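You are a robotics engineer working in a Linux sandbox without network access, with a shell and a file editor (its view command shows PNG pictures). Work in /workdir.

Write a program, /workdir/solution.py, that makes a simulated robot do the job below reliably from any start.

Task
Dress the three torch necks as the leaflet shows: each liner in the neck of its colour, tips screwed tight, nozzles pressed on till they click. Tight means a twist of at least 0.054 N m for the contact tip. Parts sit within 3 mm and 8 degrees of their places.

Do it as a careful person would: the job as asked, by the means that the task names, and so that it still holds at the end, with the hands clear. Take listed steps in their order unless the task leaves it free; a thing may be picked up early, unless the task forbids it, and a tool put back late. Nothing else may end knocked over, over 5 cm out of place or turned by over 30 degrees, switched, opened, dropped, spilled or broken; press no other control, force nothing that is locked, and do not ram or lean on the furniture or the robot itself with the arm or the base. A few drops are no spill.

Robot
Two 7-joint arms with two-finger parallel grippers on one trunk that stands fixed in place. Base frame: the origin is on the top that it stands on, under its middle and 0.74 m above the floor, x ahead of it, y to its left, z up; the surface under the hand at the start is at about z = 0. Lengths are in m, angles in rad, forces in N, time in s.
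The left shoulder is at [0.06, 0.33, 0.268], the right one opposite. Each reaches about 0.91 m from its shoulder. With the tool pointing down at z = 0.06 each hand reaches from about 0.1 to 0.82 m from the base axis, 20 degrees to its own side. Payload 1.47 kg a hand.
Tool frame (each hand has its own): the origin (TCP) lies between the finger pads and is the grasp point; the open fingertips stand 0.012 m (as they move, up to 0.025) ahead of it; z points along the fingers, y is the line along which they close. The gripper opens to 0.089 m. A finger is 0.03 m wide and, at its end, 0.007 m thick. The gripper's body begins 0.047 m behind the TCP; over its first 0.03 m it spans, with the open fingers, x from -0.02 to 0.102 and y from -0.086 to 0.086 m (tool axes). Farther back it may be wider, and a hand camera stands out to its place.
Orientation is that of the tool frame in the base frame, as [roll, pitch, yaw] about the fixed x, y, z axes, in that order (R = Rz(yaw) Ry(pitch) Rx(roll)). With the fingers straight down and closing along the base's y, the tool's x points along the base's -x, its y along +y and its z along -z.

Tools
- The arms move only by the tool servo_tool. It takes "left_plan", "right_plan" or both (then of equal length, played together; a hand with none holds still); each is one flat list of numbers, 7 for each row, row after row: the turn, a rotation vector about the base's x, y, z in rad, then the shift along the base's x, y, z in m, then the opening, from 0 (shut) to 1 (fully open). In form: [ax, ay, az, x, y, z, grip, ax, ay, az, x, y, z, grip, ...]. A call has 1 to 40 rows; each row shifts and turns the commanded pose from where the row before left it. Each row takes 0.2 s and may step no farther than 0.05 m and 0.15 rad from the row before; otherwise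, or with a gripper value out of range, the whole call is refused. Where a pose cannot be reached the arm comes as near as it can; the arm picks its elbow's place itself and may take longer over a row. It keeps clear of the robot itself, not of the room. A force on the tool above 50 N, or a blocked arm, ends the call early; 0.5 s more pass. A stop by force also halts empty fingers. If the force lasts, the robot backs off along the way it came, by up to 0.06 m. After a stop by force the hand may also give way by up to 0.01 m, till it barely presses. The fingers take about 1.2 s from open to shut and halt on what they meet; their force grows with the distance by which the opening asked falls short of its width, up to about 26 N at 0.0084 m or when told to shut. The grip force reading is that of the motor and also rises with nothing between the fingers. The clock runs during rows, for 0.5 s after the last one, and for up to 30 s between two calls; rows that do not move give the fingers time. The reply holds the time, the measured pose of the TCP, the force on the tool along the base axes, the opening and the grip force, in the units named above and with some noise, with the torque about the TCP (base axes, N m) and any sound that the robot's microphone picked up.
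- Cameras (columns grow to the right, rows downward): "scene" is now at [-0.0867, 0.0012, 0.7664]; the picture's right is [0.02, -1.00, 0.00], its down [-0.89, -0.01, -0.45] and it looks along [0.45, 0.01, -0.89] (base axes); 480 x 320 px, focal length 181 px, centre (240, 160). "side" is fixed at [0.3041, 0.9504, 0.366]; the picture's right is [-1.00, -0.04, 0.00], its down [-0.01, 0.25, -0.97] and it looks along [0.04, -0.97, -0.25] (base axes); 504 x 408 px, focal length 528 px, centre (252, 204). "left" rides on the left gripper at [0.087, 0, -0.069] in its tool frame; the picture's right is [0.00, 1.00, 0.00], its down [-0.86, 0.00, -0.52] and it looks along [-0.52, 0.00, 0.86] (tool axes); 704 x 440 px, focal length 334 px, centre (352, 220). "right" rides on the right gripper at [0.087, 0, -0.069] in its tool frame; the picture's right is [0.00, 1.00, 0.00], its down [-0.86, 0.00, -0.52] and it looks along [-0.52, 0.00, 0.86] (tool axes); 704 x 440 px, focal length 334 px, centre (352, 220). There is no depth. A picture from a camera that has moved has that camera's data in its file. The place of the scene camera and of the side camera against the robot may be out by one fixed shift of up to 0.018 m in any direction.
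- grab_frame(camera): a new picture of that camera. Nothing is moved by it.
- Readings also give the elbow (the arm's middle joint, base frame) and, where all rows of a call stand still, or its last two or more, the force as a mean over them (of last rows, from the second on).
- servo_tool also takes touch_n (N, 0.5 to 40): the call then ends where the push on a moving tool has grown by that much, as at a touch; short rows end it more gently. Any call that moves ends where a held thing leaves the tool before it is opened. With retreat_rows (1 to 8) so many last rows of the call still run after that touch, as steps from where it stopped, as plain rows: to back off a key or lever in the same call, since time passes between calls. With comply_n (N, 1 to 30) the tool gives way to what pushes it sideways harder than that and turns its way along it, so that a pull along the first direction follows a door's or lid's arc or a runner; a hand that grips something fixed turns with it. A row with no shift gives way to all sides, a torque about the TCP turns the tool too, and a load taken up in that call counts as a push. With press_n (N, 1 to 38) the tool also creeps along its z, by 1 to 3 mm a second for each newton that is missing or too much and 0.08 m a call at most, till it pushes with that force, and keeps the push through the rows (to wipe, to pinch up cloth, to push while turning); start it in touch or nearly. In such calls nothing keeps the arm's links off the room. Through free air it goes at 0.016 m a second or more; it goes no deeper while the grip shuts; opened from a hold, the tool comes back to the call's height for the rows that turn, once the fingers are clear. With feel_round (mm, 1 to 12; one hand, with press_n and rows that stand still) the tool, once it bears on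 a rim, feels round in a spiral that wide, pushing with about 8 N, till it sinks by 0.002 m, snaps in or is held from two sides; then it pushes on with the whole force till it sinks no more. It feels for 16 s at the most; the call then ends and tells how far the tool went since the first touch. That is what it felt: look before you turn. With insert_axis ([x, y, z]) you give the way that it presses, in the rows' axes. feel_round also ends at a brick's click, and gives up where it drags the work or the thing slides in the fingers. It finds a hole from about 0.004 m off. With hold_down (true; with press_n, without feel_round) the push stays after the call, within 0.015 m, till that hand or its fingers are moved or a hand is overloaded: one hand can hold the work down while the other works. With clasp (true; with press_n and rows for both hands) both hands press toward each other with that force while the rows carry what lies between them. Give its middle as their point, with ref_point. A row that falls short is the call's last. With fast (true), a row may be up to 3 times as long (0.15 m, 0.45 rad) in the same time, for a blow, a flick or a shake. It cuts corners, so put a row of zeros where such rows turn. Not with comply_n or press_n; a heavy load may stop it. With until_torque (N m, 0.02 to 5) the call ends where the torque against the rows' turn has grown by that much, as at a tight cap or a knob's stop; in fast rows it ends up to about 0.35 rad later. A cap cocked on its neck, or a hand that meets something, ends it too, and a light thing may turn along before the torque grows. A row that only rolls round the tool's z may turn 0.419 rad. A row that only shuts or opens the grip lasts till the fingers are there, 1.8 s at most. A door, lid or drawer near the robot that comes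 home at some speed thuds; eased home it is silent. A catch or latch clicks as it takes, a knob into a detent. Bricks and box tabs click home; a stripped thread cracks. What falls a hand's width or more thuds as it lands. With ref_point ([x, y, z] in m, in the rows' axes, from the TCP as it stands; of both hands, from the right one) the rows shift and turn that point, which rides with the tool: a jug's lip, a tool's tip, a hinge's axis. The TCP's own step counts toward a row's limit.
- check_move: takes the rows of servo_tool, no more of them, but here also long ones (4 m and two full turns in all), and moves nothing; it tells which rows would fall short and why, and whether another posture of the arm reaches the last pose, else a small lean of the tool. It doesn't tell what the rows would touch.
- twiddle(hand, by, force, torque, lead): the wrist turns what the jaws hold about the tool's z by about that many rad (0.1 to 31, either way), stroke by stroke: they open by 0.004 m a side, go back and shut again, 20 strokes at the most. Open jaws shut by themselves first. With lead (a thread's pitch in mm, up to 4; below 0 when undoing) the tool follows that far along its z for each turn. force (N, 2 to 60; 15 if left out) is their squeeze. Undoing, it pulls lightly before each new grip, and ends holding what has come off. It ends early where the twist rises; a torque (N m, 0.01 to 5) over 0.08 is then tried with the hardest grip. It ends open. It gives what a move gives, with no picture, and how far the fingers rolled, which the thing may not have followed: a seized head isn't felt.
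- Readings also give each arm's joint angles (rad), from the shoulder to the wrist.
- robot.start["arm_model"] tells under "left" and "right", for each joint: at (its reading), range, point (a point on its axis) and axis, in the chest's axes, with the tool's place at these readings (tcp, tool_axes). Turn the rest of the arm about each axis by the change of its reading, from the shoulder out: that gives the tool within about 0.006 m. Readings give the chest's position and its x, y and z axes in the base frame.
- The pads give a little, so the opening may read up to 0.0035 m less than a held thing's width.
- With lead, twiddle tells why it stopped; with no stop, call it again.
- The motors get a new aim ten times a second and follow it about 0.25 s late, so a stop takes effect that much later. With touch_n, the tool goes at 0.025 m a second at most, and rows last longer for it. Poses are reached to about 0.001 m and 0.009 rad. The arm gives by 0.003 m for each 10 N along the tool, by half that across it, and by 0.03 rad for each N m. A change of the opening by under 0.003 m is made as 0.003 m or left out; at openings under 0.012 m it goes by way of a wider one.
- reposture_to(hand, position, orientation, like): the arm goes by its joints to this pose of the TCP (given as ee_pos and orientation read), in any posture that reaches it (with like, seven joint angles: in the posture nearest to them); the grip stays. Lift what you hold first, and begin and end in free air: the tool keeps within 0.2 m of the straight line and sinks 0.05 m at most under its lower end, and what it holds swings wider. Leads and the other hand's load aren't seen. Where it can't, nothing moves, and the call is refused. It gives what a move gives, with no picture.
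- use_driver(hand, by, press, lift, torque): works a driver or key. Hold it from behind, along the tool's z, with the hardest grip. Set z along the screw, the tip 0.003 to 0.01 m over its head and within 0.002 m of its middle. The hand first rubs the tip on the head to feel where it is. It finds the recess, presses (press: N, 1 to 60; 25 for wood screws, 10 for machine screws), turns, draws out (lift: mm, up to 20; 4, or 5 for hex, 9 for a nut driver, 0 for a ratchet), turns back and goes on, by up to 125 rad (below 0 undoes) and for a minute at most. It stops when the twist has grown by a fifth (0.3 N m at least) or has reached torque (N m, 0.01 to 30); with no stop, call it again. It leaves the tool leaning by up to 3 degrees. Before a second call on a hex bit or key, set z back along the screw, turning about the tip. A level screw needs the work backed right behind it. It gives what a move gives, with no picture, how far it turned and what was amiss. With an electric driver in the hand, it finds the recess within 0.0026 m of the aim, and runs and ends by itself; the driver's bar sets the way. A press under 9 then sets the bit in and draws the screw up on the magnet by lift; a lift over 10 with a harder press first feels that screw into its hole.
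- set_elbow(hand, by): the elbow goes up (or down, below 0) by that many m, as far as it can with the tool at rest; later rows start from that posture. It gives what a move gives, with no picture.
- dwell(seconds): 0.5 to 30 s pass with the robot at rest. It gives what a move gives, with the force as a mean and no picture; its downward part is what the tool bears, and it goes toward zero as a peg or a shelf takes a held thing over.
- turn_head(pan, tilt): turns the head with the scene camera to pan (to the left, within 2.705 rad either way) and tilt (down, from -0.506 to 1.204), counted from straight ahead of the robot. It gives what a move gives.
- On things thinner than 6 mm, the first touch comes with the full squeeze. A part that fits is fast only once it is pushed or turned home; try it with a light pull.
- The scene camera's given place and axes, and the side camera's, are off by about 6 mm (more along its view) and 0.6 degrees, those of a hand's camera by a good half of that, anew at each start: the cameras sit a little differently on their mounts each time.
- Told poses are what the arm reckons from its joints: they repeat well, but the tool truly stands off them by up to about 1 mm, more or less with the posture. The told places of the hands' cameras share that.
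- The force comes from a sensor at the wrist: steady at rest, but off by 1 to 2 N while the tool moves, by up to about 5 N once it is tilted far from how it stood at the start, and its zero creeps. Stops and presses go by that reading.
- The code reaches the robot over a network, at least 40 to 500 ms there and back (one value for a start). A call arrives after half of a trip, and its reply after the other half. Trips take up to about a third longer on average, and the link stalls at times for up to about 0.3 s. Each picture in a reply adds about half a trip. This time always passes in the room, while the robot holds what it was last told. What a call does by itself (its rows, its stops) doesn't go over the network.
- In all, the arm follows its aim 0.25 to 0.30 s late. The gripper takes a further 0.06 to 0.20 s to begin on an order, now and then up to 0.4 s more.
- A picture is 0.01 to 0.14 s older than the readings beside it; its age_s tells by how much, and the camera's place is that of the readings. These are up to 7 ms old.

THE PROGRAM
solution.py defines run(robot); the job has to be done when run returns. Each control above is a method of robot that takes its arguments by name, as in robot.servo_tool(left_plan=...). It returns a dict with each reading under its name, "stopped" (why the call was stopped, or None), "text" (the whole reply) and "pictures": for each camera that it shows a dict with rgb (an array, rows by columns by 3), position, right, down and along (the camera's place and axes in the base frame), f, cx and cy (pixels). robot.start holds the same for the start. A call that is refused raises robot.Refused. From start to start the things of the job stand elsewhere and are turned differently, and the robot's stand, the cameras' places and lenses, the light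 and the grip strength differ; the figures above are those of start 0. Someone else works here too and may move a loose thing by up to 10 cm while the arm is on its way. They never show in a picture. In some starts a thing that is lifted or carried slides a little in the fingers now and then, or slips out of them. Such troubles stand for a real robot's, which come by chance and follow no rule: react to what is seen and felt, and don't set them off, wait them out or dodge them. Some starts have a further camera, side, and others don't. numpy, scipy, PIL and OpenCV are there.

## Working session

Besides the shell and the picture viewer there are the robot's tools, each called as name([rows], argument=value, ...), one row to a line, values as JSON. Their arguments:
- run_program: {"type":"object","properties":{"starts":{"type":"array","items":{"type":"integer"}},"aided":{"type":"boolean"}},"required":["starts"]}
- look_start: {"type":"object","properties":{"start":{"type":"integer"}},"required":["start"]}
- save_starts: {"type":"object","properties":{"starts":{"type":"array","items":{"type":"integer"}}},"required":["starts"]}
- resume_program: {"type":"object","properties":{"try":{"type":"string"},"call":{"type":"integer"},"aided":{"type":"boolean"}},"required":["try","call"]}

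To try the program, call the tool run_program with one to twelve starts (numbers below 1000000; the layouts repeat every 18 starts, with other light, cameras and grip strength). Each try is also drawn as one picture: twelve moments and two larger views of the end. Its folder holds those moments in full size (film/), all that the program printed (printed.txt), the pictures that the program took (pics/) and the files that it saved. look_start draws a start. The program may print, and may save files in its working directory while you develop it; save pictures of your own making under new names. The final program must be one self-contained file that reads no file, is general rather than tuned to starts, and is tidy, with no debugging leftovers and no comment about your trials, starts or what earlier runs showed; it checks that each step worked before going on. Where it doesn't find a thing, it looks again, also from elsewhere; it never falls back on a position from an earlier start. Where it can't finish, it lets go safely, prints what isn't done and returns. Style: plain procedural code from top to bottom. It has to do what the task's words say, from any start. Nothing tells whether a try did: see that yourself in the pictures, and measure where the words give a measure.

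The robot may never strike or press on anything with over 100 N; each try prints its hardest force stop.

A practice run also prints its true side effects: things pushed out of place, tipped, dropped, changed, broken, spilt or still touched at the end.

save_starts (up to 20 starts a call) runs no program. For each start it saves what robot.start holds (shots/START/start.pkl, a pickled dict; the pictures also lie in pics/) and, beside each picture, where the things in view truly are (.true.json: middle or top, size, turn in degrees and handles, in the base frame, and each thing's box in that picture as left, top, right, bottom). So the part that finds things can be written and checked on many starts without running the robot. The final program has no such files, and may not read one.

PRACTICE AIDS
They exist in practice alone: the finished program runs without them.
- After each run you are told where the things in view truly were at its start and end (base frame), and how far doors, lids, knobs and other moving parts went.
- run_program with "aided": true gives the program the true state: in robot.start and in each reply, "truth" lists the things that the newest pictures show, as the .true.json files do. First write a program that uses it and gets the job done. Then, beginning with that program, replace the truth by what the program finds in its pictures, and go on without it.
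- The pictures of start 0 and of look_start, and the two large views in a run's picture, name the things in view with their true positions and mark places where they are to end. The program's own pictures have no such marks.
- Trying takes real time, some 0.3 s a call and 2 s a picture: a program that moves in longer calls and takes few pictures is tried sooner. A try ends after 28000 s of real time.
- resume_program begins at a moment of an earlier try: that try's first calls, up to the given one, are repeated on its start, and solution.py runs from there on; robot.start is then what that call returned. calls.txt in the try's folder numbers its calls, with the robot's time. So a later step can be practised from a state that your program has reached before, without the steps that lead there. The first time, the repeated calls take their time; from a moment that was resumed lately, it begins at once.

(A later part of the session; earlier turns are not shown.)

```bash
    rows = list(product(np.argsort(merit)[:12], np.arange(0, 6.2, 0.26), (0, 0.004, 0.008)))
    turned = [turn(yaw * Z) @ R for _, yaw, _ in rows]
    targets = np.array([pose(Q, spots[k] + (height + drop) * Z - Q @ middle(kind, held["pose"])) for Q, (k, _, drop) in zip(turned, rows)])
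    lengthwise = np.abs(np.array(turned) @ axis @ X)
    park(job, other(hand))
    postures, costs = rate_poses(job, hand, targets, [merit[k] + 300 * drop for k, _, drop in rows] + 0.5 * lengthwise, APPROACH * Z,
                                 gripper_boxes(held["width"] + 0.012) + finger_boxes(held["width"]), room_boxes(job), arm_body(job, other(hand)))
    target = targets[go_to_best(job, hand, np.array([shifted(T, APPROACH * Z) for T in targets]), postures, costs)]
    move(job, hand, shifted(target, 0.012 * Z), 0.01)
    move(job, hand, shifted(target, -3 * MM * Z), 0.002, touch_n=3)
    T = tool_pose(job, hand) @ held["pose"]
    let_go(job, hand)
    move_by(job, hand, APPROACH * Z)
    job["last seen"][kind] = middle(kind, T)
    update_parts(job, look(job, hand))


def make_safe(job):
    """After a trouble: open what holds nothing, and draw each hand back from whatever it is near."""
    for hand in sorted(HANDS, key=lambda hand: bool(job["held"][hand])):
        try:
            if not job["held"][hand] and job["grip"][hand] == 0:
                set_grip(job, hand, opening(job, hand) + 0.012)
            T, carried = tool_pose(job, hand), hand_boxes(job, hand)
            boxes = room_boxes(job) + arm_body(job, other(hand))[0] + [TABLE]
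            if box_gaps(T[None], carried, boxes)[0] < 0.012:
                ways = [np.array([shifted(T, k * way) for k in (0.01, 0.025, 0.05)]) for way in (Z, -T[:3, 2])]
                job["aim"][hand] = T
                move(job, hand, max(ways, key=lambda way: box_gaps(way, carried, boxes).sum())[-1], 0.005, touch_n=15)
        except Trouble:
            continue
EOF
cat > src/85_necks.py <<'EOF'


# ---------------------------------------------------------------- work at a neck

# For each kind: how low its foot is taken while held, and how low it must have got to be let go.
DEPTHS = {"liner": (0.099, 0.114), "ring": (0.104, 0.123), "diffuser": (0.106, 0.123), "tip": (0.119, 0.128), "nozzle": (0.104, 0.116)}
# For each kind: the opening at which the fingertips bear on its top, and the push that takes it home.
PUSHES = {"liner": (0.0, 4), "ring": (0.017, 5), "diffuser": (0.0165, 5), "nozzle": (0.0145, 30)}
TIP_TORQUE, TIP_LEAD = 0.09, 1.0


def family(kind):
    return kind.split()[-1]


def neck_solids(job, colour):
    """A neck and what it wears, as (kind, pose)."""
    T = pose(p=job["necks"][colour])
    return [("collar", T), ("stem", T)] + [(kind, shifted(T, SEATS[kind] * Z)) for kind in job["dressed"][colour]]


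def neck_top(job, colour):
    return max(T[2, 3] + length(kind) for kind, T in neck_solids(job, colour))


def foot_of(job, hand):
    return apply(tool_pose(job, hand), job["held"][hand]["pose"][:3, 3])


def register(job, view, colour, screens=()):
    """Shift the view's camera across its line of sight till the neck lies where the picture shows it."""
    solids = neck_solids(job, colour)
    across = frame(job["necks"][colour] + 0.11 * Z - eye(view))[:, :2]
    items = [(view, solid_edges(kind, [solid for solid in solids if solid[0] != kind] + list(screens)),
              lambda x, T=T: shifted(T, across @ x)) for kind, T in solids]
    shift = across @ fit_edges(items, [2 * MM, 2 * MM], (5, 3, 2, 1.5))[0]
    view["camera"] = shifted(view["camera"], -shift)
    job["bias"][view["hand"]] = view["tool"][:3, 3] - shift - tool_pose(job, view["hand"])[:3, 3]
    return view


def bring_to_neck(job, hand, colour):
    """Hold the part over the neck, and set the other hand's camera where it sees both."""
    held, spotter = job["held"][hand], other(hand)
    kind, neck = held["kind"], job["necks"][colour]
    low, high = DEPTHS[family(kind)][0], neck_top(job, colour) + 0.02
    targets = np.array([pose(turn(yaw * Z), neck + low * Z) @ inverse(held["pose"]) for yaw in np.arange(0, 6.2, np.pi / 12)])
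    park(job, spotter)
    postures, costs = rate_poses(job, hand, targets, 0.5 + 0.5 * targets[:, 0, 0], (high - low) * Z, gripper_boxes(held["width"] + 0.012),
                                 room_boxes(job, neck=colour), arm_body(job, spotter))
    go_to_best(job, hand, np.array([shifted(T, (high - low) * Z) for T in targets]), postures, costs)
    tool = tool_pose(job, hand)
    T = tool @ held["pose"]
    probes = np.vstack([apply(T, np.linspace(0.05, 0.6, 8)[:, None] * length(kind) * Z), neck + np.outer([0.09, 0.1, 0.11, 0.12], Z)])
    boxes, centres, radii = arm_body(job, hand)
    body = (boxes[:-1] + placed(shifted(tool, (low - high) * Z), gripper_boxes(held["width"] + 0.012))[4:], centres, radii)
    sight = unit(apply(tool, CAMERA[:3, 3]) - T[:3, 3])
    go_to_best(job, spotter, *rate_looks(job, spotter, probes, (0.3, 0.15, 0.5), (0.23, 0.27, 0.31),
                                         lambda sights: 5 * ramp(sights @ sight, 0.2, 0.9), body, colour))
    set_grip(job, spotter, OPEN)


def line_up(job, hand, colour):
    """Stand the held part on the neck's axis, a little above it."""
    held = job["held"][hand]
    kind, goal = held["kind"], job["necks"][colour] + (neck_top(job, colour) + 5 * MM) * Z
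    for _ in range(5):
        screens = [(kind, tool_pose(job, hand) @ held["pose"])]
        gauge(job, hand, [register(job, look(job, name, colour), colour, screens) for name in HANDS])
        T = tool_pose(job, hand) @ held["pose"]
        lined_up = norm((T[:3, 3] - goal) * [1, 1, 0.1]) < 0.8 * MM and T[2, 2] > np.cos(0.03)
        if not lined_up:
            target = pose(swing(T[:3, 2], Z) @ T[:3, :3], goal) @ inverse(T) @ job["aim"][hand]
            boxes = room_boxes(job, neck=colour) + arm_body(job, other(hand))[0]
            if box_gaps(target[None], hand_boxes(job, hand), boxes)[0] < 3 * MM or not can_move(job, hand, target):
                raise Trouble(f"the {kind} has turned in the fingers")
            move(job, hand, target, 0.005, touch_n=5)
        settle(job, hand, held["pose"][:3, 3], goal)
        if lined_up:
            return
    raise Trouble(f"the {kind} can't be lined up")


def force_on(job, hand):
    return np.array(call(job, "dwell", seconds=0.5)[hand + "_ft_force"])


def lower(job, hand, depth):
    """Lower the held part till its foot is at this height or bears on something, giving way to pushes from the side."""
    free = force_on(job, hand)
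    for _ in range(6):
        if move_by(job, hand, (depth - foot_of(job, hand)[2]) * Z, 0.0015, touch_n=3):
            break
        push = force_on(job, hand) - free
        if push[2] > 2.5 and push[2] > 2 * norm(push[:2]):
            break
        move_by(job, hand, unit(push * [1, 1, 0]) * min(0.25 * MM * norm(push[:2]), 0.8 * MM))
    return foot_of(job, hand)[2]


def press(job, hand, force, rows=5, **options):
    """Push straight down with this force; what was heard and felt."""
    begin = tool_pose(job, hand)
    reply = call(job, "servo_tool", **{hand + "_plan": [0, 0, 0, 0, 0, 0, job["grip"][hand]] * rows}, press_n=force, **options)
    job["aim"][hand] = shifted(job["aim"][hand], tool_pose(job, hand)[:3, 3] - begin[:3, 3])
    return reply["text"]


def set_on(job, hand, colour):
    """Put the held part onto the neck and let go of it."""
    kind = job["held"][hand]["kind"]
    depth, enough = DEPTHS[family(kind)]
    for _ in range(3):
        line_up(job, hand, colour)
        if lower(job, hand, depth) < enough:
            if kind == "tip":
                press(job, hand, 5)
            let_go(job, hand)
            job["last seen"][kind] = job["necks"][colour]
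            return
        move_by(job, hand, (neck_top(job, colour) + 5 * MM - foot_of(job, hand)[2]) * Z, 0.005)
    raise Trouble(f"the {kind} doesn't go onto the {colour} neck")


def height_on_neck(job, kind, colour, views):
    """How far the part stands above its seat on this neck, or None where the views don't show it there."""
    solids, seat = neck_solids(job, colour), pose(p=job["necks"][colour] + SEATS[kind] * Z)
    covers = [solid for solid in solids if "liner" in kind or radius(solid[0]) > radius(kind)]

    def fit(lift):
        T = shifted(seat, lift * Z)
        return np.mean([edge_fit(view, kind, T, covers) for view in views])

    lifts = np.arange(-2, 30, 0.5) * MM
    fits = np.array([fit(lift) for lift in lifts])
    if fits.max() < 0.3:
        return None
    lift = lifts[fits.argmax()]
    items = [(view, solid_edges(kind, covers), lambda x: shifted(seat, (lift + x[0]) * Z)) for view in views]
    return lift + fit_edges(items, [1 * MM], (2, 1.5))[0][0]


def edge_fit(view, kind, T, covers):
    """How well the view shows the edges and the colour of a part that is partly covered by other solids."""
    points, tangents = solid_edges(kind, covers)(view, T)
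    if len(points) < 8:
        return 0.0
    uv, normals = image_edges(view, apply(T, points), tangents @ T[:3, :3].T)
    doubled = np.stack([normals[:, 0] ** 2 - normals[:, 1] ** 2, 2 * normals[:, 0] * normals[:, 1]], -1)
    edges = (sample(grain(view), uv) * doubled).sum(-1)
    ends = np.abs(tangents[:, 2]) < 0.5
    core = apply(T, points * [0.4, 0.4, 1] + np.outer(np.sign(length(kind) / 2 - points[:, 2]) * ends, 1.5 * MM * Z))
    colour = sample(likeness(view, PAINT[kind]), project(view, core))
    return np.mean([(edges + (colour - 1) * (kind != "nozzle"))[group].sum() / max(group.sum(), 4) for group in (ends, ~ends)])


def inspect(job, hand, kind, colour):
    """Draw the hand up from the neck and see how far the part stands above its seat; None if it isn't there."""
    T = tool_pose(job, hand)
    move_by(job, hand, max(0.0, SEATS[kind] + length(kind) + 0.06 - T[2, 3]) * Z, 0.012)
    near = [name for name in HANDS if norm(tool_pose(job, name)[:3, 3] - job["necks"][colour] - 0.14 * Z) < 0.25]
    screens = [(kind, pose(p=job["necks"][colour] + (SEATS[kind] + k) * Z)) for k in (0, 0.01, 0.02) if "liner" not in kind]
    return height_on_neck(job, kind, colour, [register(job, look(job, name, colour), colour, screens) for name in near])


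def stand_over(job, hand, colour, height, width):
    """Set the empty hand upright on the neck's axis, its fingertips at this height."""
    R = job["aim"][hand][:3, :3]
    goal = job["necks"][colour] + (height + finger_end(width)) * Z - job["bias"][hand]
    move(job, hand, pose(swing(R[:, 2], -Z) @ R, goal), 0.005, touch_n=6)
    settle(job, hand, finger_end(width) * Z, goal - finger_end(width) * Z)


def push_home(job, hand, kind, colour, lift):
    """Push a part down to its seat with the fingertips; whether it clicked."""
    width, force = PUSHES[family(kind)]
    top = SEATS[kind] + length(kind)
    stand_over(job, hand, colour, top + lift + 0.012, width)
    set_grip(job, hand, width)
    move_by(job, hand, -(lift + 0.014) * Z, 0.002, touch_n=3)
    heard = press(job, hand, force, 10)
    move_by(job, hand, 0.015 * Z, 0.005)
    set_grip(job, hand, 0.04)
    return "heard" in heard


def screw_tight(job, hand, colour, lift):
    """Turn the tip down its thread till the wrist feels the twist; whether it did."""
    park(job, other(hand))
    set_grip(job, hand, 0.024)
    stand_over(job, hand, colour, SEATS["tip"] + length("tip") + lift + 5 * MM, 0.012)
    stand_over(job, hand, colour, SEATS["tip"] + BARE["tip"] + lift, 0.012)
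    for _ in range(3):
        text = call(job, "twiddle", hand=hand, by=28, lead=TIP_LEAD, torque=TIP_TORQUE)["text"]
        job["aim"][hand] = tool_pose(job, hand)
        if "stopped" in text:
            break
    set_grip(job, hand, 0.03)
    return "rose to the torque" in text


def finish(job, hand, kind, colour):
    """Bring a part that was let go on a neck to its seat, and see that it is there."""
    fast = kind not in ("tip", "nozzle")
    for _ in range(4):
        lift = inspect(job, hand, kind, colour)
        if lift is None:
            raise Trouble(f"the {kind} isn't on the {colour} neck")
        if lift < 1.5 * MM and fast:
            return
        fast = screw_tight(job, hand, colour, lift) if kind == "tip" else push_home(job, hand, kind, colour, lift) or fast
    raise Hopeless(f"the {kind} doesn't go home on the {colour} neck")
EOF
cat > src/90_job.py <<'EOF'


# ---------------------------------------------------------------- the job

def holder(job):
    return next((hand for hand in HANDS if job["held"][hand]), None)


def dress(job, kind, colour):
    """Put one part onto one neck, beginning anew from wherever a trouble leaves things."""
    job["failed grasps"] = []
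    for _ in range(14):
        try:
            if not holder(job):
                pick(job, kind)
            if job["held"][holder(job)]["use"] == "shift":
                put_down(job, holder(job))
                continue
            if job["held"][holder(job)]["use"] == "pass":
                pass_over(job, holder(job))
            hand = holder(job)
            bring_to_neck(job, hand, colour)
            set_on(job, hand, colour)
            finish(job, hand, kind, colour)
            job["dressed"][colour].append(kind)
            return
        except Trouble as trouble:
            print(f"{trouble}; trying again")
            make_safe(job)
    raise Hopeless(f"the {kind} for the {colour} neck gave too much trouble")


def let_go_safely(job):
    """Put down whatever is held, and take both hands away."""
    for hand in HANDS * 2:
        try:
            make_safe(job)
            if job["held"][hand]:
                put_down(job, hand)
            park(job, hand)
        except Trouble as trouble:
            print(trouble)


def begin(robot):
    """All that is known at the start; till the table is seen, the room above it counts as taken."""
    arms = {hand: arm_model(robot.start, hand) for hand in HANDS}
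    job = {"robot": robot, "reading": robot.start, "arms": arms, "stand": stand_boxes(arms),
           "park": {hand: park_posture(arms[hand]) for hand in HANDS},
           "furniture": [box(np.eye(4), [0.2, -0.7, 0], [1, 0.7, 0.18]), box(np.eye(4), [0.58, -0.7, 0], [1, 0.7, 0.28])],
           "block": None, "necks": {}, "dressed": {colour: [] for colour in NECK_COLOURS},
           "parts": [], "last seen": {}, "failed grasps": [], "held": dict.fromkeys(HANDS),
           "mounts": {}, "tints": {}, "bias": {}, "grip": dict.fromkeys(HANDS, 1.0)}
    job["aim"] = {hand: tool_pose(job, hand) for hand in HANDS}
    return job


def run(robot):
    job = begin(robot)
    steps = {colour: [colour + " liner", "ring", "diffuser", "tip", "nozzle"] for colour in NECK_COLOURS}
    try:
        survey(job)
    except Trouble as trouble:
        print(trouble)
    for step, colour in product(range(5), job["necks"]):
        if len(job["dressed"][colour]) == step:
            try:
                dress(job, steps[colour][step], colour)
            except Hopeless as reason:
                print(reason)
                let_go_safely(job)
    let_go_safely(job)
    missing = [f"{kind} on the {colour} neck" for colour in steps for kind in steps[colour] if kind not in job["dressed"][colour]]
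    print("Not done: " + ", ".join(missing) if missing else "All three necks are dressed.")
EOF
python3 - <<'EOF'
p='/workdir/src/60_motion.py'; s=open(p).read()
s=s.replace('''    """A step didn't go as planned."""
''','''    """A step didn't go as planned."""


class Hopeless(Exception):
    """A part can't be fitted at all."""
''')
s=s.replace("carried, boxes, body, keep=160):","carried, boxes, body, clear=1.5 * MM, keep=160):")
s=s.replace("(gaps > 1.5 * MM)\n","(gaps > clear)\n").replace("np.where(gaps > 1.5 * MM, 3 * ramp(gaps, 0.012, 0) ** 2, np.inf)","np.where(gaps > clear, 3 * ramp(gaps, clear + 0.01, 0) ** 2, np.inf)")
s=s.replace('''def set_grip(job, hand, width):
    job["grip"][hand] = min(1.0, float(width / OPEN))
    call(job, "servo_tool", **{hand + "_plan": [0, 0, 0, 0, 0, 0, job["grip"][hand]]})''','''def set_grip(job, hand, width):
    if abs(min(width, OPEN) - job["grip"][hand] * OPEN) > 0.5 * MM:
        job["grip"][hand] = min(1.0, float(width / OPEN))
        call(job, "servo_tool", **{hand + "_plan": [0, 0, 0, 0, 0, 0, job["grip"][hand]]})''')
open(p,'w').write(s)
p='/workdir/src/70_grasps.py'; s=open(p).read()
s=s.replace('''def plan_grasp(job, part, hands=HANDS, near=None):
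    """The best grasp of a part, or None; with `near`, grasps close to that pose of the tool are favoured."""''','''def plan_grasp(job, part, near=None):
    """The best grasp of a part, or None; `near` is a hand and a pose of its tool, to which close grasps are favoured."""''')
s=s.replace("product(hands, (0.014","product(HANDS, (0.014")
s=s.replace("costs += np.minimum(1.5, 3 * norm(targets[:, :3, :3] - near[:3, :3]).max(1))","costs += np.minimum(1.5, 3 * norm(targets[:, :3, :3] - near[1][:3, :3]).max(1) + 1.5 * (hand != near[0]))")
open(p,'w').write(s)
EOF
cat > dev/debug.py <<'EOF'


# ================================================================ dev only
import pickle as _pk, time as _tm, traceback as _tb
np.set_printoptions(suppress=True,linewidth=220)
_LOG=open('log.txt','w'); _S={'n':0,'truth':[],'k':0}
def log(*a): print(*a,file=_LOG,flush=True)
def _mm(v,d=1): return (np.asarray(v)*1000).round(d)
def _kind(n): return n.replace(' wire','') if 'liner' in n else n.split()[-1]
def _near(kind,p):
    T=[t for t in _S['truth'] if _kind(t['name'])==kind]
    if not T: return ''
    t=min(T,key=lambda t:norm(np.array(t['centre'])-p)); return f"| truth d={_mm(np.array(t['centre'])-p)} tilt {t['tilt']} yaw {t['yaw']} z {t['foot_top_z']}"
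def _state(job): return {k:v for k,v in job.items() if k!='robot' and k!='reading'}|{'reading':{k:v for k,v in job['reading'].items() if k!='pictures'}}
class _Robot:
    def __init__(s,r): s._r=r; s.start=r.start; s.Refused=r.Refused
    def __getattr__(s,name):
        def f(**kw):
            _S['n']+=name!='check_move'
            try: r=getattr(s._r,name)(**kw)
            except s._r.Refused as e: log(' ',_S['n'],name,'REFUSED',e); raise
            if 'truth' in r: _S['truth']=r['truth']
            if name=='grab_frame': _S['pic']=r['pictures'][kw['camera']]; log(' ',_S['n'],'pic',kw['camera']); return r
            if name=='check_move':
                if 'fall short' in r['text']: log('  check',r['text'][:300])
                return r
            h=kw.get('hand') or ('left' if 'left_plan' in kw else 'right' if 'right_plan' in kw else _S.get('h','left')); _S['h']=h
            extra=[l[:150] for l in r['text'].split('\n') if not l.startswith(('left_','right_','clock','chest','head','left joints','right joints'))]
            opt={k:v for k,v in kw.items() if k in('touch_n','press_n','feel_round','torque','until_torque')}
            log(' ',_S['n'],name[:5],h[0],r['clock'],_mm(r[h+'_ee_pos']),'F',r[h+'_ft_force'],'Tz',r[h+'_ft_torque'][2],'w',r[h+'_grip_width'],opt or '',
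                (np.round(r[h+'_joint angles'],2),'dev %.2f'%np.abs(np.array(kw['like'])-r[h+'_joint angles']).max()) if name=='reposture_to' else np.round(r[h+'_joint angles'],2) if extra else '',extra or '')
            return r
        return f
def _wrap(name,after=None,before=None):
    f=globals()[name]
    def g(*a,**k):
        t=_tm.process_time()
        if before: before(*a,**k)
        else: log(name,*[x for x in a if isinstance(x,(str,float))])
        r=f(*a,**k)
        if after: after(r,*a,**k)
        return r
    globals()[name]=g
def _dump(tag,*things):
    def slim(x):
        if isinstance(x,dict) and 'rgb' in x: return {k:v for k,v in x.items() if k in('tool','camera','width','f','centre','hand','boxes','balls','tint','n')}
        if isinstance(x,dict) and 'robot' in x: return _state(x)
        if isinstance(x,list): return [slim(y) for y in x]
        return x
    with open('dump.pkl','ab') as f: _pk.dump((tag,_S['n'],[slim(x) for x in things],_S['truth']),f)
_nop=lambda *a,**k:None
_wrap('snap',lambda r,*a:r.update(n=_S['n']),_nop)
for _n in('pick','pass_over','put_down','bring_to_neck','set_on','finish','push_home','screw_tight','make_safe','examine'): _wrap(_n)
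def _b(job,kind,colour): log('=====',kind,colour,'after call',_S['n'],'cpu',round(_tm.process_time())); _dump('dress',job,kind,colour)
_wrap('dress',None,_b)
def _a(r,job):
    log('necks',{c:_mm(p[:2]) for c,p in job['necks'].items()})
    for p in sorted(job['parts'],key=lambda p:p['kind']): log('   part',p['kind'],_mm(middle(p['kind'],p['pose']),0),p['pose'][:3,2].round(2),round(p['fit'],2))
_wrap('survey',_a)
def _a(r,job,view):
    if view['n']>40:
        for p in job['parts']:
            c=middle(p['kind'],p['pose'])
            if norm(c-eye(view))<.21 or p['fit']<SURE: log('   part',p['kind'],_mm(c),'yaw %.0f rise %.2f'%(np.degrees(np.arctan2(p['pose'][1,2],p['pose'][0,2])),p['pose'][2,2]),'seen %.2f fit %.2f'%(p['seen'],p['fit']),_near(p['kind'],c))
_wrap('update_parts',_a,lambda job,view:_dump('update',job,view))
_wrap('plan_grasp',lambda g,job,part,**k:log('   plan',part['kind'],_mm(middle(part['kind'],part['pose'])[:2],0),g and (g['use'],g['hand'],round(float(g['cost']),1),'tilt %.0f'%np.degrees(np.arccos(-g['tool'][2,2])))),_nop)
def _a(r,job,hand,views):
    H=job['held'][hand]; T=tool_pose(job,hand)@H['pose']; c=middle(H['kind'],T)
    log('   gauge fit %.2f'%r,'in tool',_mm(H['pose'][:3,3]),H['pose'][:3,2].round(3),'moved',_mm(H['pose'][:3,3]-_S['was'][:3,3]),'foot',_mm(T[:3,3]),T[:3,2].round(3),'bias',{h[0]:_mm(b) for h,b in job['bias'].items()},_near(H['kind'],c))
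def _b(job,hand,views): _S['was']=job['held'][hand]['pose']; _dump('gauge',job,hand,views)
_wrap('gauge',_a,_b)
_wrap('lower',lambda r,job,hand,d:log('   lowered to',_mm(r),_near(job['held'][hand]['kind'],foot_of(job,hand))),_nop)
_wrap('height_on_neck',lambda r,job,kind,colour,views:log('   lift',r and _mm(r),_near(kind,job['necks'][colour]+(SEATS[kind]+length(kind)/2)*Z)),lambda job,kind,colour,views:_dump('height',job,kind,colour,views))
_wrap('free_fit',lambda r,views,kind,T:log('   free fit %.2f'%r[1],_mm(middle(kind,r[0])),r[0][:3,2].round(2),_near(kind,middle(kind,r[0]))),lambda views,kind,T:_dump('free',views,kind,T))
_print=print
def print(*a,**k):
    if 'file' not in k: log('!!!',*a)
    _print(*a,**k)
_run=run
def run(robot):
    try: _run(_Robot(robot))
    except Exception: log(_tb.format_exc()); raise
    finally: log('cpu',round(_tm.process_time()))
EOF
cat > dev/build.sh <<'EOF'
#!/bin/bash
cd /workdir; cat src/*.py > solution.py
for f in "$@"; do cat dev/$f.py >> solution.py; done
python3 -m py_compile solution.py && (python3 -m pyflakes solution.py 2>/dev/null | head)
EOF
chmod +x dev/build.sh; dev/build.sh debug; wc -l solution.py; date
```

```text
1944 solution.py
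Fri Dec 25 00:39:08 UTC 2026
```

run_program(starts=[3], aided=true)

```text
start 3: the program crashed; ended at 338 s after 196 calls; force stops 0; side effects: none; picture: runs/008_start3/film.png
truly, at the start (base frame, m): blue wire liner middle [0.405, 0.2, 0.029], turned -90.0 degrees; insulator ring middle [0.341, 0.164, 0.006], turned -113.0 degrees; gas diffuser middle [0.152, 0.36, 0.007], turned 75.0 degrees; red wire liner middle [0.405, 0.15, 0.029], turned -90.0 degrees; insulator ring middle [0.222, -0.077, 0.006], turned 162.0 degrees; gas diffuser middle [0.195, 0.007, 0.007], turned -133.0 degrees; yellow wire liner middle [0.405, 0.25, 0.029], turned -90.0 degrees; insulator ring middle [0.348, 0.299, 0.006], turned 113.0 degrees; gas diffuser middle [0.172, 0.305, 0.007], turned 117.0 degrees; contact tip middle [0.439, 0.028, 0.006], turned 2.0 degrees; plated nozzle middle [0.106, -0.158, 0.013], turned 6.0 degrees; contact tip middle [0.214, -0.293, 0.006], turned -45.0 degrees; plated nozzle middle [0.457, -0.128, 0.013], turned 109.0 degrees; contact tip middle [0.242, -0.16, 0.006], turned -170.0 degrees; plated nozzle middle [0.426, -0.245, 0.013], turned -23.0 degrees; leaflet middle [0.622, -0.075, 0.133], turned -81.0 degrees
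truly, at the end (base frame, m): blue wire liner middle [0.34, 0.035, 0.117], turned 52.0 degrees; insulator ring middle [0.302, 0.227, 0.006], turned -117.0 degrees; gas diffuser middle [0.152, 0.36, 0.007], turned 75.0 degrees; red wire liner middle [0.34, -0.05, 0.117], turned 92.0 degrees; insulator ring middle [0.222, -0.077, 0.006], turned 162.0 degrees; gas diffuser middle [0.195, 0.007, 0.007], turned -133.0 degrees; yellow wire liner middle [0.405, 0.25, 0.029], turned -90.0 degrees; insulator ring middle [0.348, 0.299, 0.006], turned 113.0 degrees; gas diffuser middle [0.172, 0.305, 0.007], turned 117.0 degrees; contact tip middle [0.439, 0.028, 0.006], turned 2.0 degrees; plated nozzle middle [0.106, -0.158, 0.013], turned 6.0 degrees; contact tip middle [0.214, -0.293, 0.006], turned -45.0 degrees; plated nozzle middle [0.457, -0.128, 0.013], turned 109.0 degrees; contact tip middle [0.242, -0.16, 0.006], turned -170.0 degrees; plated nozzle middle [0.426, -0.245, 0.013], turned -23.0 degrees; leaflet middle [0.622, -0.075, 0.133], turned -81.0 degrees
the blue liner left the fingers; trying again
the blue liner left the fingers; trying again
the blue liner left the fingers; trying again
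Traceback (most recent call last):
  File "solution.py", line 1942, in run
    try: _run(_Robot(robot))
         ~~~~^^^^^^^^^^^^^^^
  File "solution.py", line 1855, in run
    dress(job, steps[colour][step], colour)
    ~~~~~^^^^^^^^^^^^^^^^^^^^^^^^^^^^^^^^^^
  File "solution.py", line 1901, in g
    r=f(*a,**k)
  File "solution.py", line 1802, in dress
    pick(job, kind)
    ~~~~^^^^^^^^^^^
  File "solution.py", line 1901, in g
    r=f(*a,**k)
  File "solution.py", line 1412, in pick
    part, grasp = choose_grasp(job, kind)
                  ~~~~~~~~~~~~^^^^^^^^^^^
  File "solution.py", line 1379, in choose_grasp
    plans = [(part, plan_grasp(job, part)) for part in believed(job, kind)]
                    ~~~~~~~~~~^^^^^^^^^^^
  File "solution.py", line 1901, in g
    r=f(*a,**k)
  File "solution.py", line 1151, in plan_grasp
    postures, rated = rate_poses(job, hand, targets, costs, -APPROACH * targets[:, :3, 2], carried, boxes, body)
                      ~~~~~~~~~~^^^^^^^^^^^^^^^^^^^^^^^^^^^^^^^^^^^^^^^^^^^^^^^^^^^^^^^^^^^^^^^^^^^^^^^^^^^^^^^^
  File "solution.py", line 927, in rate_poses
    near_joints, near_ok = solve_joints(arm, targets[batch], elbow_up_seeds(arm, targets[batch], twist), 16)
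                           ~~~~~~~~~~~~^^^^^^^^^^^^^^^^^^^^^^^^^^^^^^^^^^^^^^^^^^^^^^^^^^^^^^^^^^^^^^^^^^^^^
  File "solution.py", line 195, in solve_joints
    0.2 * rotvec(targets[:, :3, :3] @ tool[:, :3, :3].transpose(0, 2, 1))])
          ~~~~~~^^^^^^^^^^^^^^^^^^^^^^^^^^^^^^^^^^^^^^^^^^^^^^^^^^^^^^^^^
  File "solution.py", line 30, in rotvec
    return Rotation.from_matrix(R).as_rotvec()
           ~~~~~~~~~~~~~~~~~~~~^^^
  File "scipy/spatial/transform/_rotation.pyx", line 1143, in scipy.spatial.transform._rotation.Rotation.from_matrix
ValueError: Non-positive determinant (left-handed or null coordinate frame) in rotation matrix 0: [[ 0.          0.          0.        ]
 [ 0.          0.          0.        ]
 [-0.09559667  0.02208713  0.99517508]].
```

```bash
cd /workdir; cut -c1-260 runs/008_start3/log.txt | sed -n '25,150p'
```

```text
  24 pic right
  25 repos r 46.2 [ 323.1 -234.4  365.4] F [0.1, -0.3, 0.1] Tz 0.01 w 0.03  (array([ 0.29, -0.73,  0.02,  2.28,  0.05,  1.51, -0.05]), 'dev 0.01') 
  26 repos r 48.3 [ 326.8 -355.5  363.2] F [0.0, 0.0, -0.1] Tz -0.01 w 0.03  (array([-0.19, -0.8 , -0.01,  2.34,  0.13,  1.5 , -0.91]), 'dev 0.02') 
  27 servo r 50.2 [ 327.  -355.   363.7] F [0.1, -0.3, 0.0] Tz 0.0 w 0.0883   
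  28 pic right
necks {'blue': array([340.1,  36.1]), 'red': array([339.8, -49. ]), 'yellow': array([ 340.3, -134.9])}
   part blue liner [404. 200.  29.] [0. 0. 1.] 0.73
   part blue liner [768. 199.   3.] [0. 1. 0.] 0.18
   part diffuser [171. 304.   7.] [0. 0. 1.] 0.98
   part diffuser [150. 360.   7.] [0. 0. 1.] 0.98
   part diffuser [195.   7.   7.] [0. 0. 1.] 0.97
   part nozzle [ 458. -128.   13.] [-0.34  0.94  0.  ] 0.84
   part nozzle [ 108. -158.   13.] [1.   0.09 0.  ] 0.91
   part nozzle [-90. 313.  13.] [-0.95  0.33  0.  ] 0.16
   part nozzle [ 427. -245.   13.] [ 0.92 -0.39  0.  ] 0.8
   part nozzle [350. 124.  27.] [ 0.  0. -1.] 0.14
   part nozzle [ 239. -102.   27.] [ 0.  0. -1.] 0.14
   part red liner [405. 153.  29.] [0. 0. 1.] 0.72
   part ring [347. 299.   6.] [0. 0. 1.] 0.97
   part ring [342. 164.   6.] [0. 0. 1.] 1.0
   part ring [223. -77.   6.] [0. 0. 1.] 1.0
   part tip [ 243. -160.    7.] [-0.98 -0.19  0.  ] 0.97
   part tip [439.  28.   7.] [1.   0.03 0.  ] 0.83
   part tip [ 214. -294.    7.] [ 0.71 -0.7   0.  ] 0.94
   part yellow liner [404. 250.  29.] [0. 0. 1.] 0.8
===== blue liner blue after call 28 cpu 13
pick blue liner
   plan blue liner [404. 200.] ('fit', 'left', 0.4, 'tilt 0')
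  29 repos r 64.9 [ 279.2 -534.7  340.1] F [-0.1, 0.1, 0.0] Tz 0.0 w 0.0883  (array([-0.7 , -0.61, -0.03,  2.26, -0.02,  1.49,  0.02]), 'dev 0.05') 
  30 servo l 67.0 [279.2 535.  339.8] F [-0.1, -0.4, 0.2] Tz 0.01 w 0.0188   
  31 repos l 69.0 [409.5 397.6 230.5] F [0.4, -0.3, -0.2] Tz 0.0 w 0.0188  (array([-0.18, -0.38, -0.01,  2.41, -0.01,  1.12,  0.01]), 'dev 0.00') 
  32 repos l 70.7 [403.1 199.7 117.2] F [0.3, -0.6, -0.2] Tz 0.0 w 0.0188  (array([ 0.36, -0.16,  0.  ,  2.57, -0.  ,  0.74, -0.01]), 'dev 0.00') 
  33 pic left
   plan blue liner [404. 200.] ('fit', 'left', 0.2, 'tilt 0')
  34 servo l 74.2 [404.2 200.5 108. ] F [0.5, -0.6, 0.7] Tz 0.01 w 0.0188   
  35 servo l 77.3 [404.2 199.9  63. ] F [0.2, -0.2, 0.3] Tz 0.0 w 0.0188 {'touch_n': 5}  
  36 servo l 79.6 [404.1 199.9  62.9] F [0.3, -0.3, 0.3] Tz 0.0 w 0.0047   
  37 servo l 81.2 [404.  200.4  86.8] F [0.0, -0.3, 0.0] Tz 0.01 w 0.0  [ 0.36 -0.09  0.    2.6   0.    0.63 -0.02] ['stopped in row 4 (left hand): the held thing left the tool; the commanded pose is now the measured one']
!!! the blue liner left the fingers; trying again
make_safe
  38 servo l 82.8 [404.2 200.3  87. ] F [0.2, -0.3, 0.0] Tz 0.0 w 0.012   
pick blue liner
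examine
  39 repos l 85.4 [404.2 200.4 240.3] F [0.6, -0.3, -0.4] Tz -0.01 w 0.012  (array([ 0.35, -0.35,  0.01,  2.36,  0.  ,  1.13, -0.02]), 'dev 0.01') 
  40 repos l 87.7 [597.3 200.2 287. ] F [0.2, -0.9, 0.0] Tz 0.01 w 0.012  (array([ 0.24,  0.25, -0.01,  1.56,  0.01,  1.32,  1.09]), 'dev 0.01') 
  41 repos l 90.2 [713.2 240.6 255.2] F [-0.7, -0.8, -0.5] Tz 0.0 w 0.012  (array([ 0.13,  0.73, -0.01,  0.91,  0.03,  1.49,  2.  ]), 'dev 0.19') ['the left wrist leant on something, up to 93 N', 'hardest press of base, trunk or arm so far: 91 N', 'stops so fa
make_safe
examine
  42 repos l 92.1 [714.3 240.8 254.8] F [0.4, -0.5, 0.4] Tz 0.0 w 0.012  (array([ 0.13,  0.74, -0.01,  0.91,  0.03,  1.49,  2.  ]), 'dev 0.19') ['the left wrist leant on something, up to 25 N', 'hardest press of base, trunk or arm so far: 91 N', 'stops so far:
make_safe
  43 repos l 94.9 [582.5 262.  277.4] F [0.3, -0.5, 0.1] Tz -0.01 w 0.012  (array([ 0.12,  0.16, -0.  ,  1.7 ,  0.03,  1.27,  1.83]), 'dev 0.01') ['the left wrist leant on something, up to 11 N', 'hardest press of base, trunk or arm so far: 91 N', 'stops so fa
  44 repos l 96.9 [403.2 285.5 212.6] F [0.3, -0.4, 0.2] Tz 0.0 w 0.012  (array([ 0.12, -0.41, -0.  ,  2.49,  0.03,  1.06,  1.67]), 'dev 0.01') ['hardest press of base, trunk or arm so far: 91 N', 'stops so far: 2']
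  45 servo l 99.0 [403.3 285.4 212.3] F [0.3, -0.4, 0.1] Tz 0.0 w 0.0883  [ 0.12 -0.41 -0.    2.49  0.03  1.06  1.67] ['hardest press of base, trunk or arm so far: 91 N', 'stops so far: 2']
  46 pic left
   part nozzle [-89.7 313.1  12.8] yaw 161 rise 0.00 seen 0.00 fit 0.16 | truth d=[ 195.7 -471.1    0.2] tilt 90 yaw 6.0 z [0.0, 0.026]
   part nozzle [ 238.8 -101.8   27. ] yaw 0 rise -1.00 seen 0.00 fit 0.14 | truth d=[-132.8  -56.2  -14. ] tilt 90 yaw 6.0 z [0.0, 0.026]
   part diffuser [ 449.2 -111.1   10. ] yaw -79 rise 0.00 seen 0.43 fit 0.28 | truth d=[-254.2  118.1   -3. ] tilt 0 yaw -133.0 z [0.0, 0.014]
   part nozzle [232.7 -43.6  12.8] yaw -108 rise 0.00 seen 0.27 fit 0.17 | truth d=[-126.7 -114.4    0.2] tilt 90 yaw 6.0 z [0.0, 0.026]
   plan blue liner [404. 203.] ('fit', 'left', 0.3, 'tilt 0')
  47 servo l 103.8 [403.3 285.4 212.2] F [0.4, -0.4, -0.1] Tz 0.0 w 0.0192  [ 0.12 -0.41 -0.    2.49  0.03  1.06  1.67] ['hardest press of base, trunk or arm so far: 91 N', 'stops so far: 2']
  48 repos l 105.4 [403.6 203.5 117.2] F [0.2, -0.6, -0.2] Tz 0.0 w 0.0196  (array([ 0.33, -0.17,  0.02,  2.57,  0.  ,  0.74,  1.72]), 'dev 0.02') ['hardest press of base, trunk or arm so far: 91 N', 'stops so far: 2']
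  49 pic left
   part ring [346.9 299.3   6. ] yaw 0 rise 1.00 seen 0.84 fit 1.00 | truth d=[ 1.1 -0.3 -0. ] tilt 0 yaw 113.0 z [0.0, 0.012]
   part yellow liner [404.  250.4  29. ] yaw 0 rise 1.00 seen 0.81 fit 0.98 | truth d=[ 1.  -0.4 -0. ] tilt 0 yaw -90.0 z [0.004, 0.054]
   part nozzle [-89.7 313.1  12.8] yaw 161 rise 0.00 seen 0.00 fit 0.16 | truth d=[ 195.7 -471.1    0.2] tilt 90 yaw 6.0 z [0.0, 0.026]
   part nozzle [ 238.8 -101.8   27. ] yaw 0 rise -1.00 seen 0.00 fit 0.14 | truth d=[-132.8  -56.2  -14. ] tilt 90 yaw 6.0 z [0.0, 0.026]
   part blue liner [404.3 200.4  29. ] yaw 0 rise 1.00 seen 0.86 fit 0.77 | truth d=[ 0.7 -1.4 -0. ] tilt 0 yaw -99.0 z [0.004, 0.054]
   part diffuser [ 449.2 -111.1   10. ] yaw -79 rise 0.00 seen 0.00 fit 0.28 | truth d=[-254.2  118.1   -3. ] tilt 0 yaw -133.0 z [0.0, 0.014]
   part nozzle [232.7 -43.6  12.8] yaw -108 rise 0.00 seen 0.00 fit 0.17 | truth d=[-126.7 -114.4    0.2] tilt 90 yaw 6.0 z [0.0, 0.026]
   plan blue liner [404. 200.] ('fit', 'left', 0.2, 'tilt 0')
  50 servo l 108.8 [404.3 199.9 107.7] F [0.3, -0.6, 0.4] Tz 0.0 w 0.0196  [ 0.34 -0.14  0.02  2.58  0.01  0.7   1.73] ['hardest press of base, trunk or arm so far: 91 N', 'stops so far: 2']
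  51 servo l 112.0 [404.2 200.3  62.7] F [0.3, -0.4, 0.5] Tz 0.0 w 0.0192 {'touch_n': 5} [ 0.33 -0.02  0.03  2.61  0.    0.55  1.73] ['hardest press of base, trunk or arm so far: 91 N', 'stops so far: 2']
  52 servo l 113.5 [404.2 200.3  62.8] F [0.3, -0.4, 0.4] Tz 0.0 w 0.0047  [ 0.33 -0.02  0.03  2.61  0.    0.55  1.73] ['hardest press of base, trunk or arm so far: 91 N', 'stops so far: 2']
  53 servo l 115.2 [404.5 200.3  86.7] F [0.2, -0.7, -0.2] Tz 0.0 w 0.0047  [ 0.33 -0.09  0.03  2.6   0.01  0.63  1.73] ['hardest press of base, trunk or arm so far: 91 N', 'stops so far: 2']
  54 servo l 116.9 [404.4 200.5 141.6] F [0.6, -0.7, -0.2] Tz 0.0 w 0.0047  [ 0.33 -0.22  0.03  2.54  0.01  0.82  1.72] ['hardest press of base, trunk or arm so far: 91 N', 'stops so far: 2']
bring_to_neck left blue
  55 repos l 122.1 [363.6  71.3 215.3] F [0.8, -0.8, 0.1] Tz 0.01 w 0.0  (array([ 0.69, -0.22,  0.02,  2.31,  0.  ,  1.05, -1.26]), 'dev 0.90') ['heard: thud', 'hardest press of base, trunk or arm so far: 91 N', 'stops so far: 2', 'stopped (left hand): the hel
!!! the blue liner left the fingers; trying again
make_safe
  56 servo l 123.5 [363.9  71.7 215.4] F [0.5, -0.7, 0.1] Tz 0.01 w 0.012  [ 0.69 -0.22  0.01  2.31  0.    1.05 -1.26] ['hardest press of base, trunk or arm so far: 91 N', 'stops so far: 2']
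pick blue liner
  57 repos l 128.0 [429.4 185.8 184.7] F [0.3, -0.8, 0.4] Tz -0.02 w 0.012  (array([ 0.27, -0.13, -0.03,  2.32,  0.3 ,  1.06,  1.13]), 'dev 0.03') ['hardest press of base, trunk or arm so far: 91 N', 'stops so far: 2']
  58 servo l 130.1 [429.2 185.8 184.4] F [0.2, -0.8, 0.3] Tz -0.02 w 0.0887  [ 0.27 -0.13 -0.03  2.32  0.3   1.06  1.12] ['hardest press of base, trunk or arm so far: 91 N', 'stops so far: 2']
  59 pic left
   part nozzle [-89.7 313.1  12.8] yaw 161 rise 0.00 seen 0.00 fit 0.16 | truth d=[ 195.7 -471.1    0.2] tilt 90 yaw 6.0 z [0.0, 0.026]
   part nozzle [ 238.8 -101.8   27. ] yaw 0 rise -1.00 seen 0.00 fit 0.14 | truth d=[-132.8  -56.2  -14. ] tilt 90 yaw 6.0 z [0.0, 0.026]
   part diffuser [ 449.2 -111.1   10. ] yaw -79 rise 0.00 seen 0.00 fit 0.28 | truth d=[-254.2  118.1   -3. ] tilt 0 yaw -133.0 z [0.0, 0.014]
   part nozzle [232.7 -43.6  12.8] yaw -108 rise 0.00 seen 0.00 fit 0.17 | truth d=[-126.7 -114.4    0.2] tilt 90 yaw 6.0 z [0.0, 0.026]
   part nozzle [222.2  33.8  12.8] yaw 40 rise 0.00 seen 0.36 fit 0.23 | truth d=[-116.2 -191.8    0.2] tilt 90 yaw 6.0 z [0.0, 0.026]
   plan blue liner [365. 128.] ('pass', 'left', 5.6, 'tilt 8')
  60 servo l 133.9 [429.2 185.7 184.4] F [0.3, -0.8, 0.3] Tz -0.03 w 0.0188  [ 0.27 -0.13 -0.03  2.32  0.3   1.06  1.12] ['hardest press of base, trunk or arm so far: 91 N', 'stops so far: 2']
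  61 repos l 139.5 [357.6 128.8 140.3] F [0.3, -0.7, 0.4] Tz -0.01 w 0.0188  (array([ 0.63, -0.15, -0.06,  2.45,  0.06,  0.97, -2.73]), 'dev 0.06') ['hardest press of base, trunk or arm so far: 91 N', 'stops so far: 2']
  62 repos l 140.9 [357.1 129.   82.3] F [0.3, -0.9, 0.1] Tz -0.03 w 0.0188  (array([ 0.63, -0.02, -0.06,  2.51,  0.08,  0.78, -2.76]), 'dev 0.06') ['hardest press of base, trunk or arm so far: 91 N', 'stops so far: 2']
  63 pic left
   part ring [340.5 166.1   6. ] yaw 0 rise 1.00 seen 0.00 fit 0.20 | truth d=[-35.5  55.9  -0. ] tilt 1 yaw -114.0 z [0.0, 0.012]
   part red liner [404.7 152.7  29. ] yaw 0 rise 1.00 seen 0.00 fit 0.99 | truth d=[ 0.3 -2.7 -0. ] tilt 0 yaw -90.0 z [0.004, 0.054]
   part nozzle [-89.7 313.1  12.8] yaw 161 rise 0.00 seen 0.00 fit 0.16 | truth d=[ 195.7 -471.1    0.2] tilt 90 yaw 6.0 z [0.0, 0.026]
   part nozzle [ 238.8 -101.8   27. ] yaw 0 rise -1.00 seen 0.00 fit 0.14 | truth d=[-132.8  -56.2  -14. ] tilt 90 yaw 6.0 z [0.0, 0.026]
   part diffuser [ 449.2 -111.1   10. ] yaw -79 rise 0.00 seen 0.00 fit 0.28 | truth d=[-254.2  118.1   -3. ] tilt 0 yaw -133.0 z [0.0, 0.014]
   part nozzle [232.7 -43.6  12.8] yaw -108 rise 0.00 seen 0.00 fit 0.17 | truth d=[-126.7 -114.4    0.2] tilt 90 yaw 6.0 z [0.0, 0.026]
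   part blue liner [365.3 127.5   2.5] yaw -3 rise 0.00 seen 0.88 fit 0.82 | truth d=[ 0.7 -0.5 -0.5] tilt 90 yaw -93.0 z [-0.001, 0.006]
   part nozzle [222.2  33.8  12.8] yaw 40 rise 0.00 seen 0.00 fit 0.23 | truth d=[-116.2 -191.8    0.2] tilt 90 yaw 6.0 z [0.0, 0.026]
   part ring [313.1 207.7   6. ] yaw 0 rise 1.00 seen 0.87 fit 0.57 | truth d=[-8.1 14.3 -0. ] tilt 1 yaw -114.0 z [0.0, 0.012]
   part yellow liner [412.  257.8  29. ] yaw 0 rise 1.00 seen 0.68 fit 0.44 | truth d=[-7.  -7.8  0. ] tilt 0 yaw -90.0 z [0.004, 0.054]
   plan blue liner [365. 128.] ('pass', 'left', 3.0, 'tilt 0')
  64 servo l 143.5 [346.5 127.7  70.8] F [0.3, -0.3, 0.1] Tz 0.0 w 0.0188  [ 0.64 -0.09 -0.02  2.67 -0.    0.57 -2.58] ['hardest press of base, trunk or arm so far: 91 N', 'stops so far: 2']
  65 servo l 146.6 [346.5 128.7  25.9] F [0.5, -0.7, 0.2] Tz 0.0 w 0.0188 {'touch_n': 5} [ 0.63  0.06 -0.02  2.68  0.    0.4  -2.59] ['hardest press of base, trunk or arm so far: 91 N', 'stops so far: 2']
  66 servo l 148.4 [346.5 128.5  26.4] F [0.0, -0.9, 1.0] Tz -0.03 w 0.004  [ 0.63  0.05 -0.02  2.68  0.    0.4  -2.59] ['hardest press of base, trunk or arm so far: 91 N', 'stops so far: 2']
  67 servo l 149.8 [346.4 129.1  64.1] F [0.1, -0.8, 0.1] Tz 0.0 w 0.0  [ 0.63 -0.08 -0.02  2.68 -0.    0.54 -2.58] ['hardest press of base, trunk or arm so far: 91 N', 'stops so far: 2', 'stopped in row 3 (left hand): the held thing left the tool; the command
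!!! the blue liner left the fingers; trying again
make_safe
  68 servo l 151.3 [346.4 129.1  64.2] F [0.3, -0.6, 0.5] Tz 0.0 w 0.012  [ 0.63 -0.08 -0.02  2.67 -0.    0.54 -2.58] ['hardest press of base, trunk or arm so far: 91 N', 'stops so far: 2']
pick blue liner
  69 repos l 153.9 [345.4 128.9 139.9] F [0.1, -0.5, 0.4] Tz 0.01 w 0.012  (array([ 0.63, -0.28, -0.01,  2.6 , -0.  ,  0.82, -2.58]), 'dev 0.00') ['hardest press of base, trunk or arm so far: 91 N', 'stops so far: 2']
  70 repos l 155.4 [279.8 128.7 212. ] F [0.5, -0.3, 0.0] Tz 0.0 w 0.012  (array([ 0.77, -0.61, -0.01,  2.64, -0.03,  1.09, -2.37]), 'dev 0.01') ['hardest press of base, trunk or arm so far: 91 N', 'stops so far: 2']
  71 servo l 157.7 [279.8 128.6 211.8] F [0.3, -0.5, 0.2] Tz 0.0 w 0.0887  [ 0.77 -0.61 -0.01  2.63 -0.03  1.1  -2.37] ['hardest press of base, trunk or arm so far: 91 N', 'stops so far: 2']
  72 pic left
   part nozzle [-89.7 313.1  12.8] yaw 161 rise 0.00 seen 0.00 fit 0.16 | truth d=[ 195.7 -471.1    0.2] tilt 90 yaw 6.0 z [0.0, 0.026]
   part nozzle [ 238.8 -101.8   27. ] yaw 0 rise -1.00 seen 0.00 fit 0.14 | truth d=[-132.8  -56.2  -14. ] tilt 90 yaw 6.0 z [0.0, 0.026]
   part diffuser [ 449.2 -111.1   10. ] yaw -79 rise 0.00 seen 0.00 fit 0.28 | truth d=[-254.2  118.1   -3. ] tilt 0 yaw -133.0 z [0.0, 0.014]
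   plan blue liner [367. 123.] ('pass', 'left', 2.6, 'tilt 0')
  73 servo l 161.3 [279.8 128.6 211.7] F [0.3, -0.4, 0.4] Tz 0.0 w 0.0184  [ 0.77 -0.61 -0.01  2.63 -0.03  1.09 -2.37] ['hardest press of base, trunk or arm so far: 91 N', 'stops so far: 2']
  74 repos l 163.1 [348.  123.3  80.4] F [0.1, -0.8, 0.1] Tz 0.0 w 0.0184  (array([ 0.64, -0.11, -0.01,  2.64, -0.  ,  0.61, -2.56]), 'dev 0.01') ['hardest press of base, trunk or arm so far: 91 N', 'stops so far: 2']
  75 pic left
   part red liner [404.7 152.7  29. ] yaw 0 rise 1.00 seen 0.00 fit 0.99 | truth d=[ 0.3 -2.7 -0. ] tilt 0 yaw -90.0 z [0.004, 0.054]
   part diffuser [192.8   8.1   7. ] yaw 0 rise 1.00 seen 0.00 fit 1.00 | truth d=[ 2.2 -1.1 -0. ] tilt 0 yaw -133.0 z [0.0, 0.014]
```

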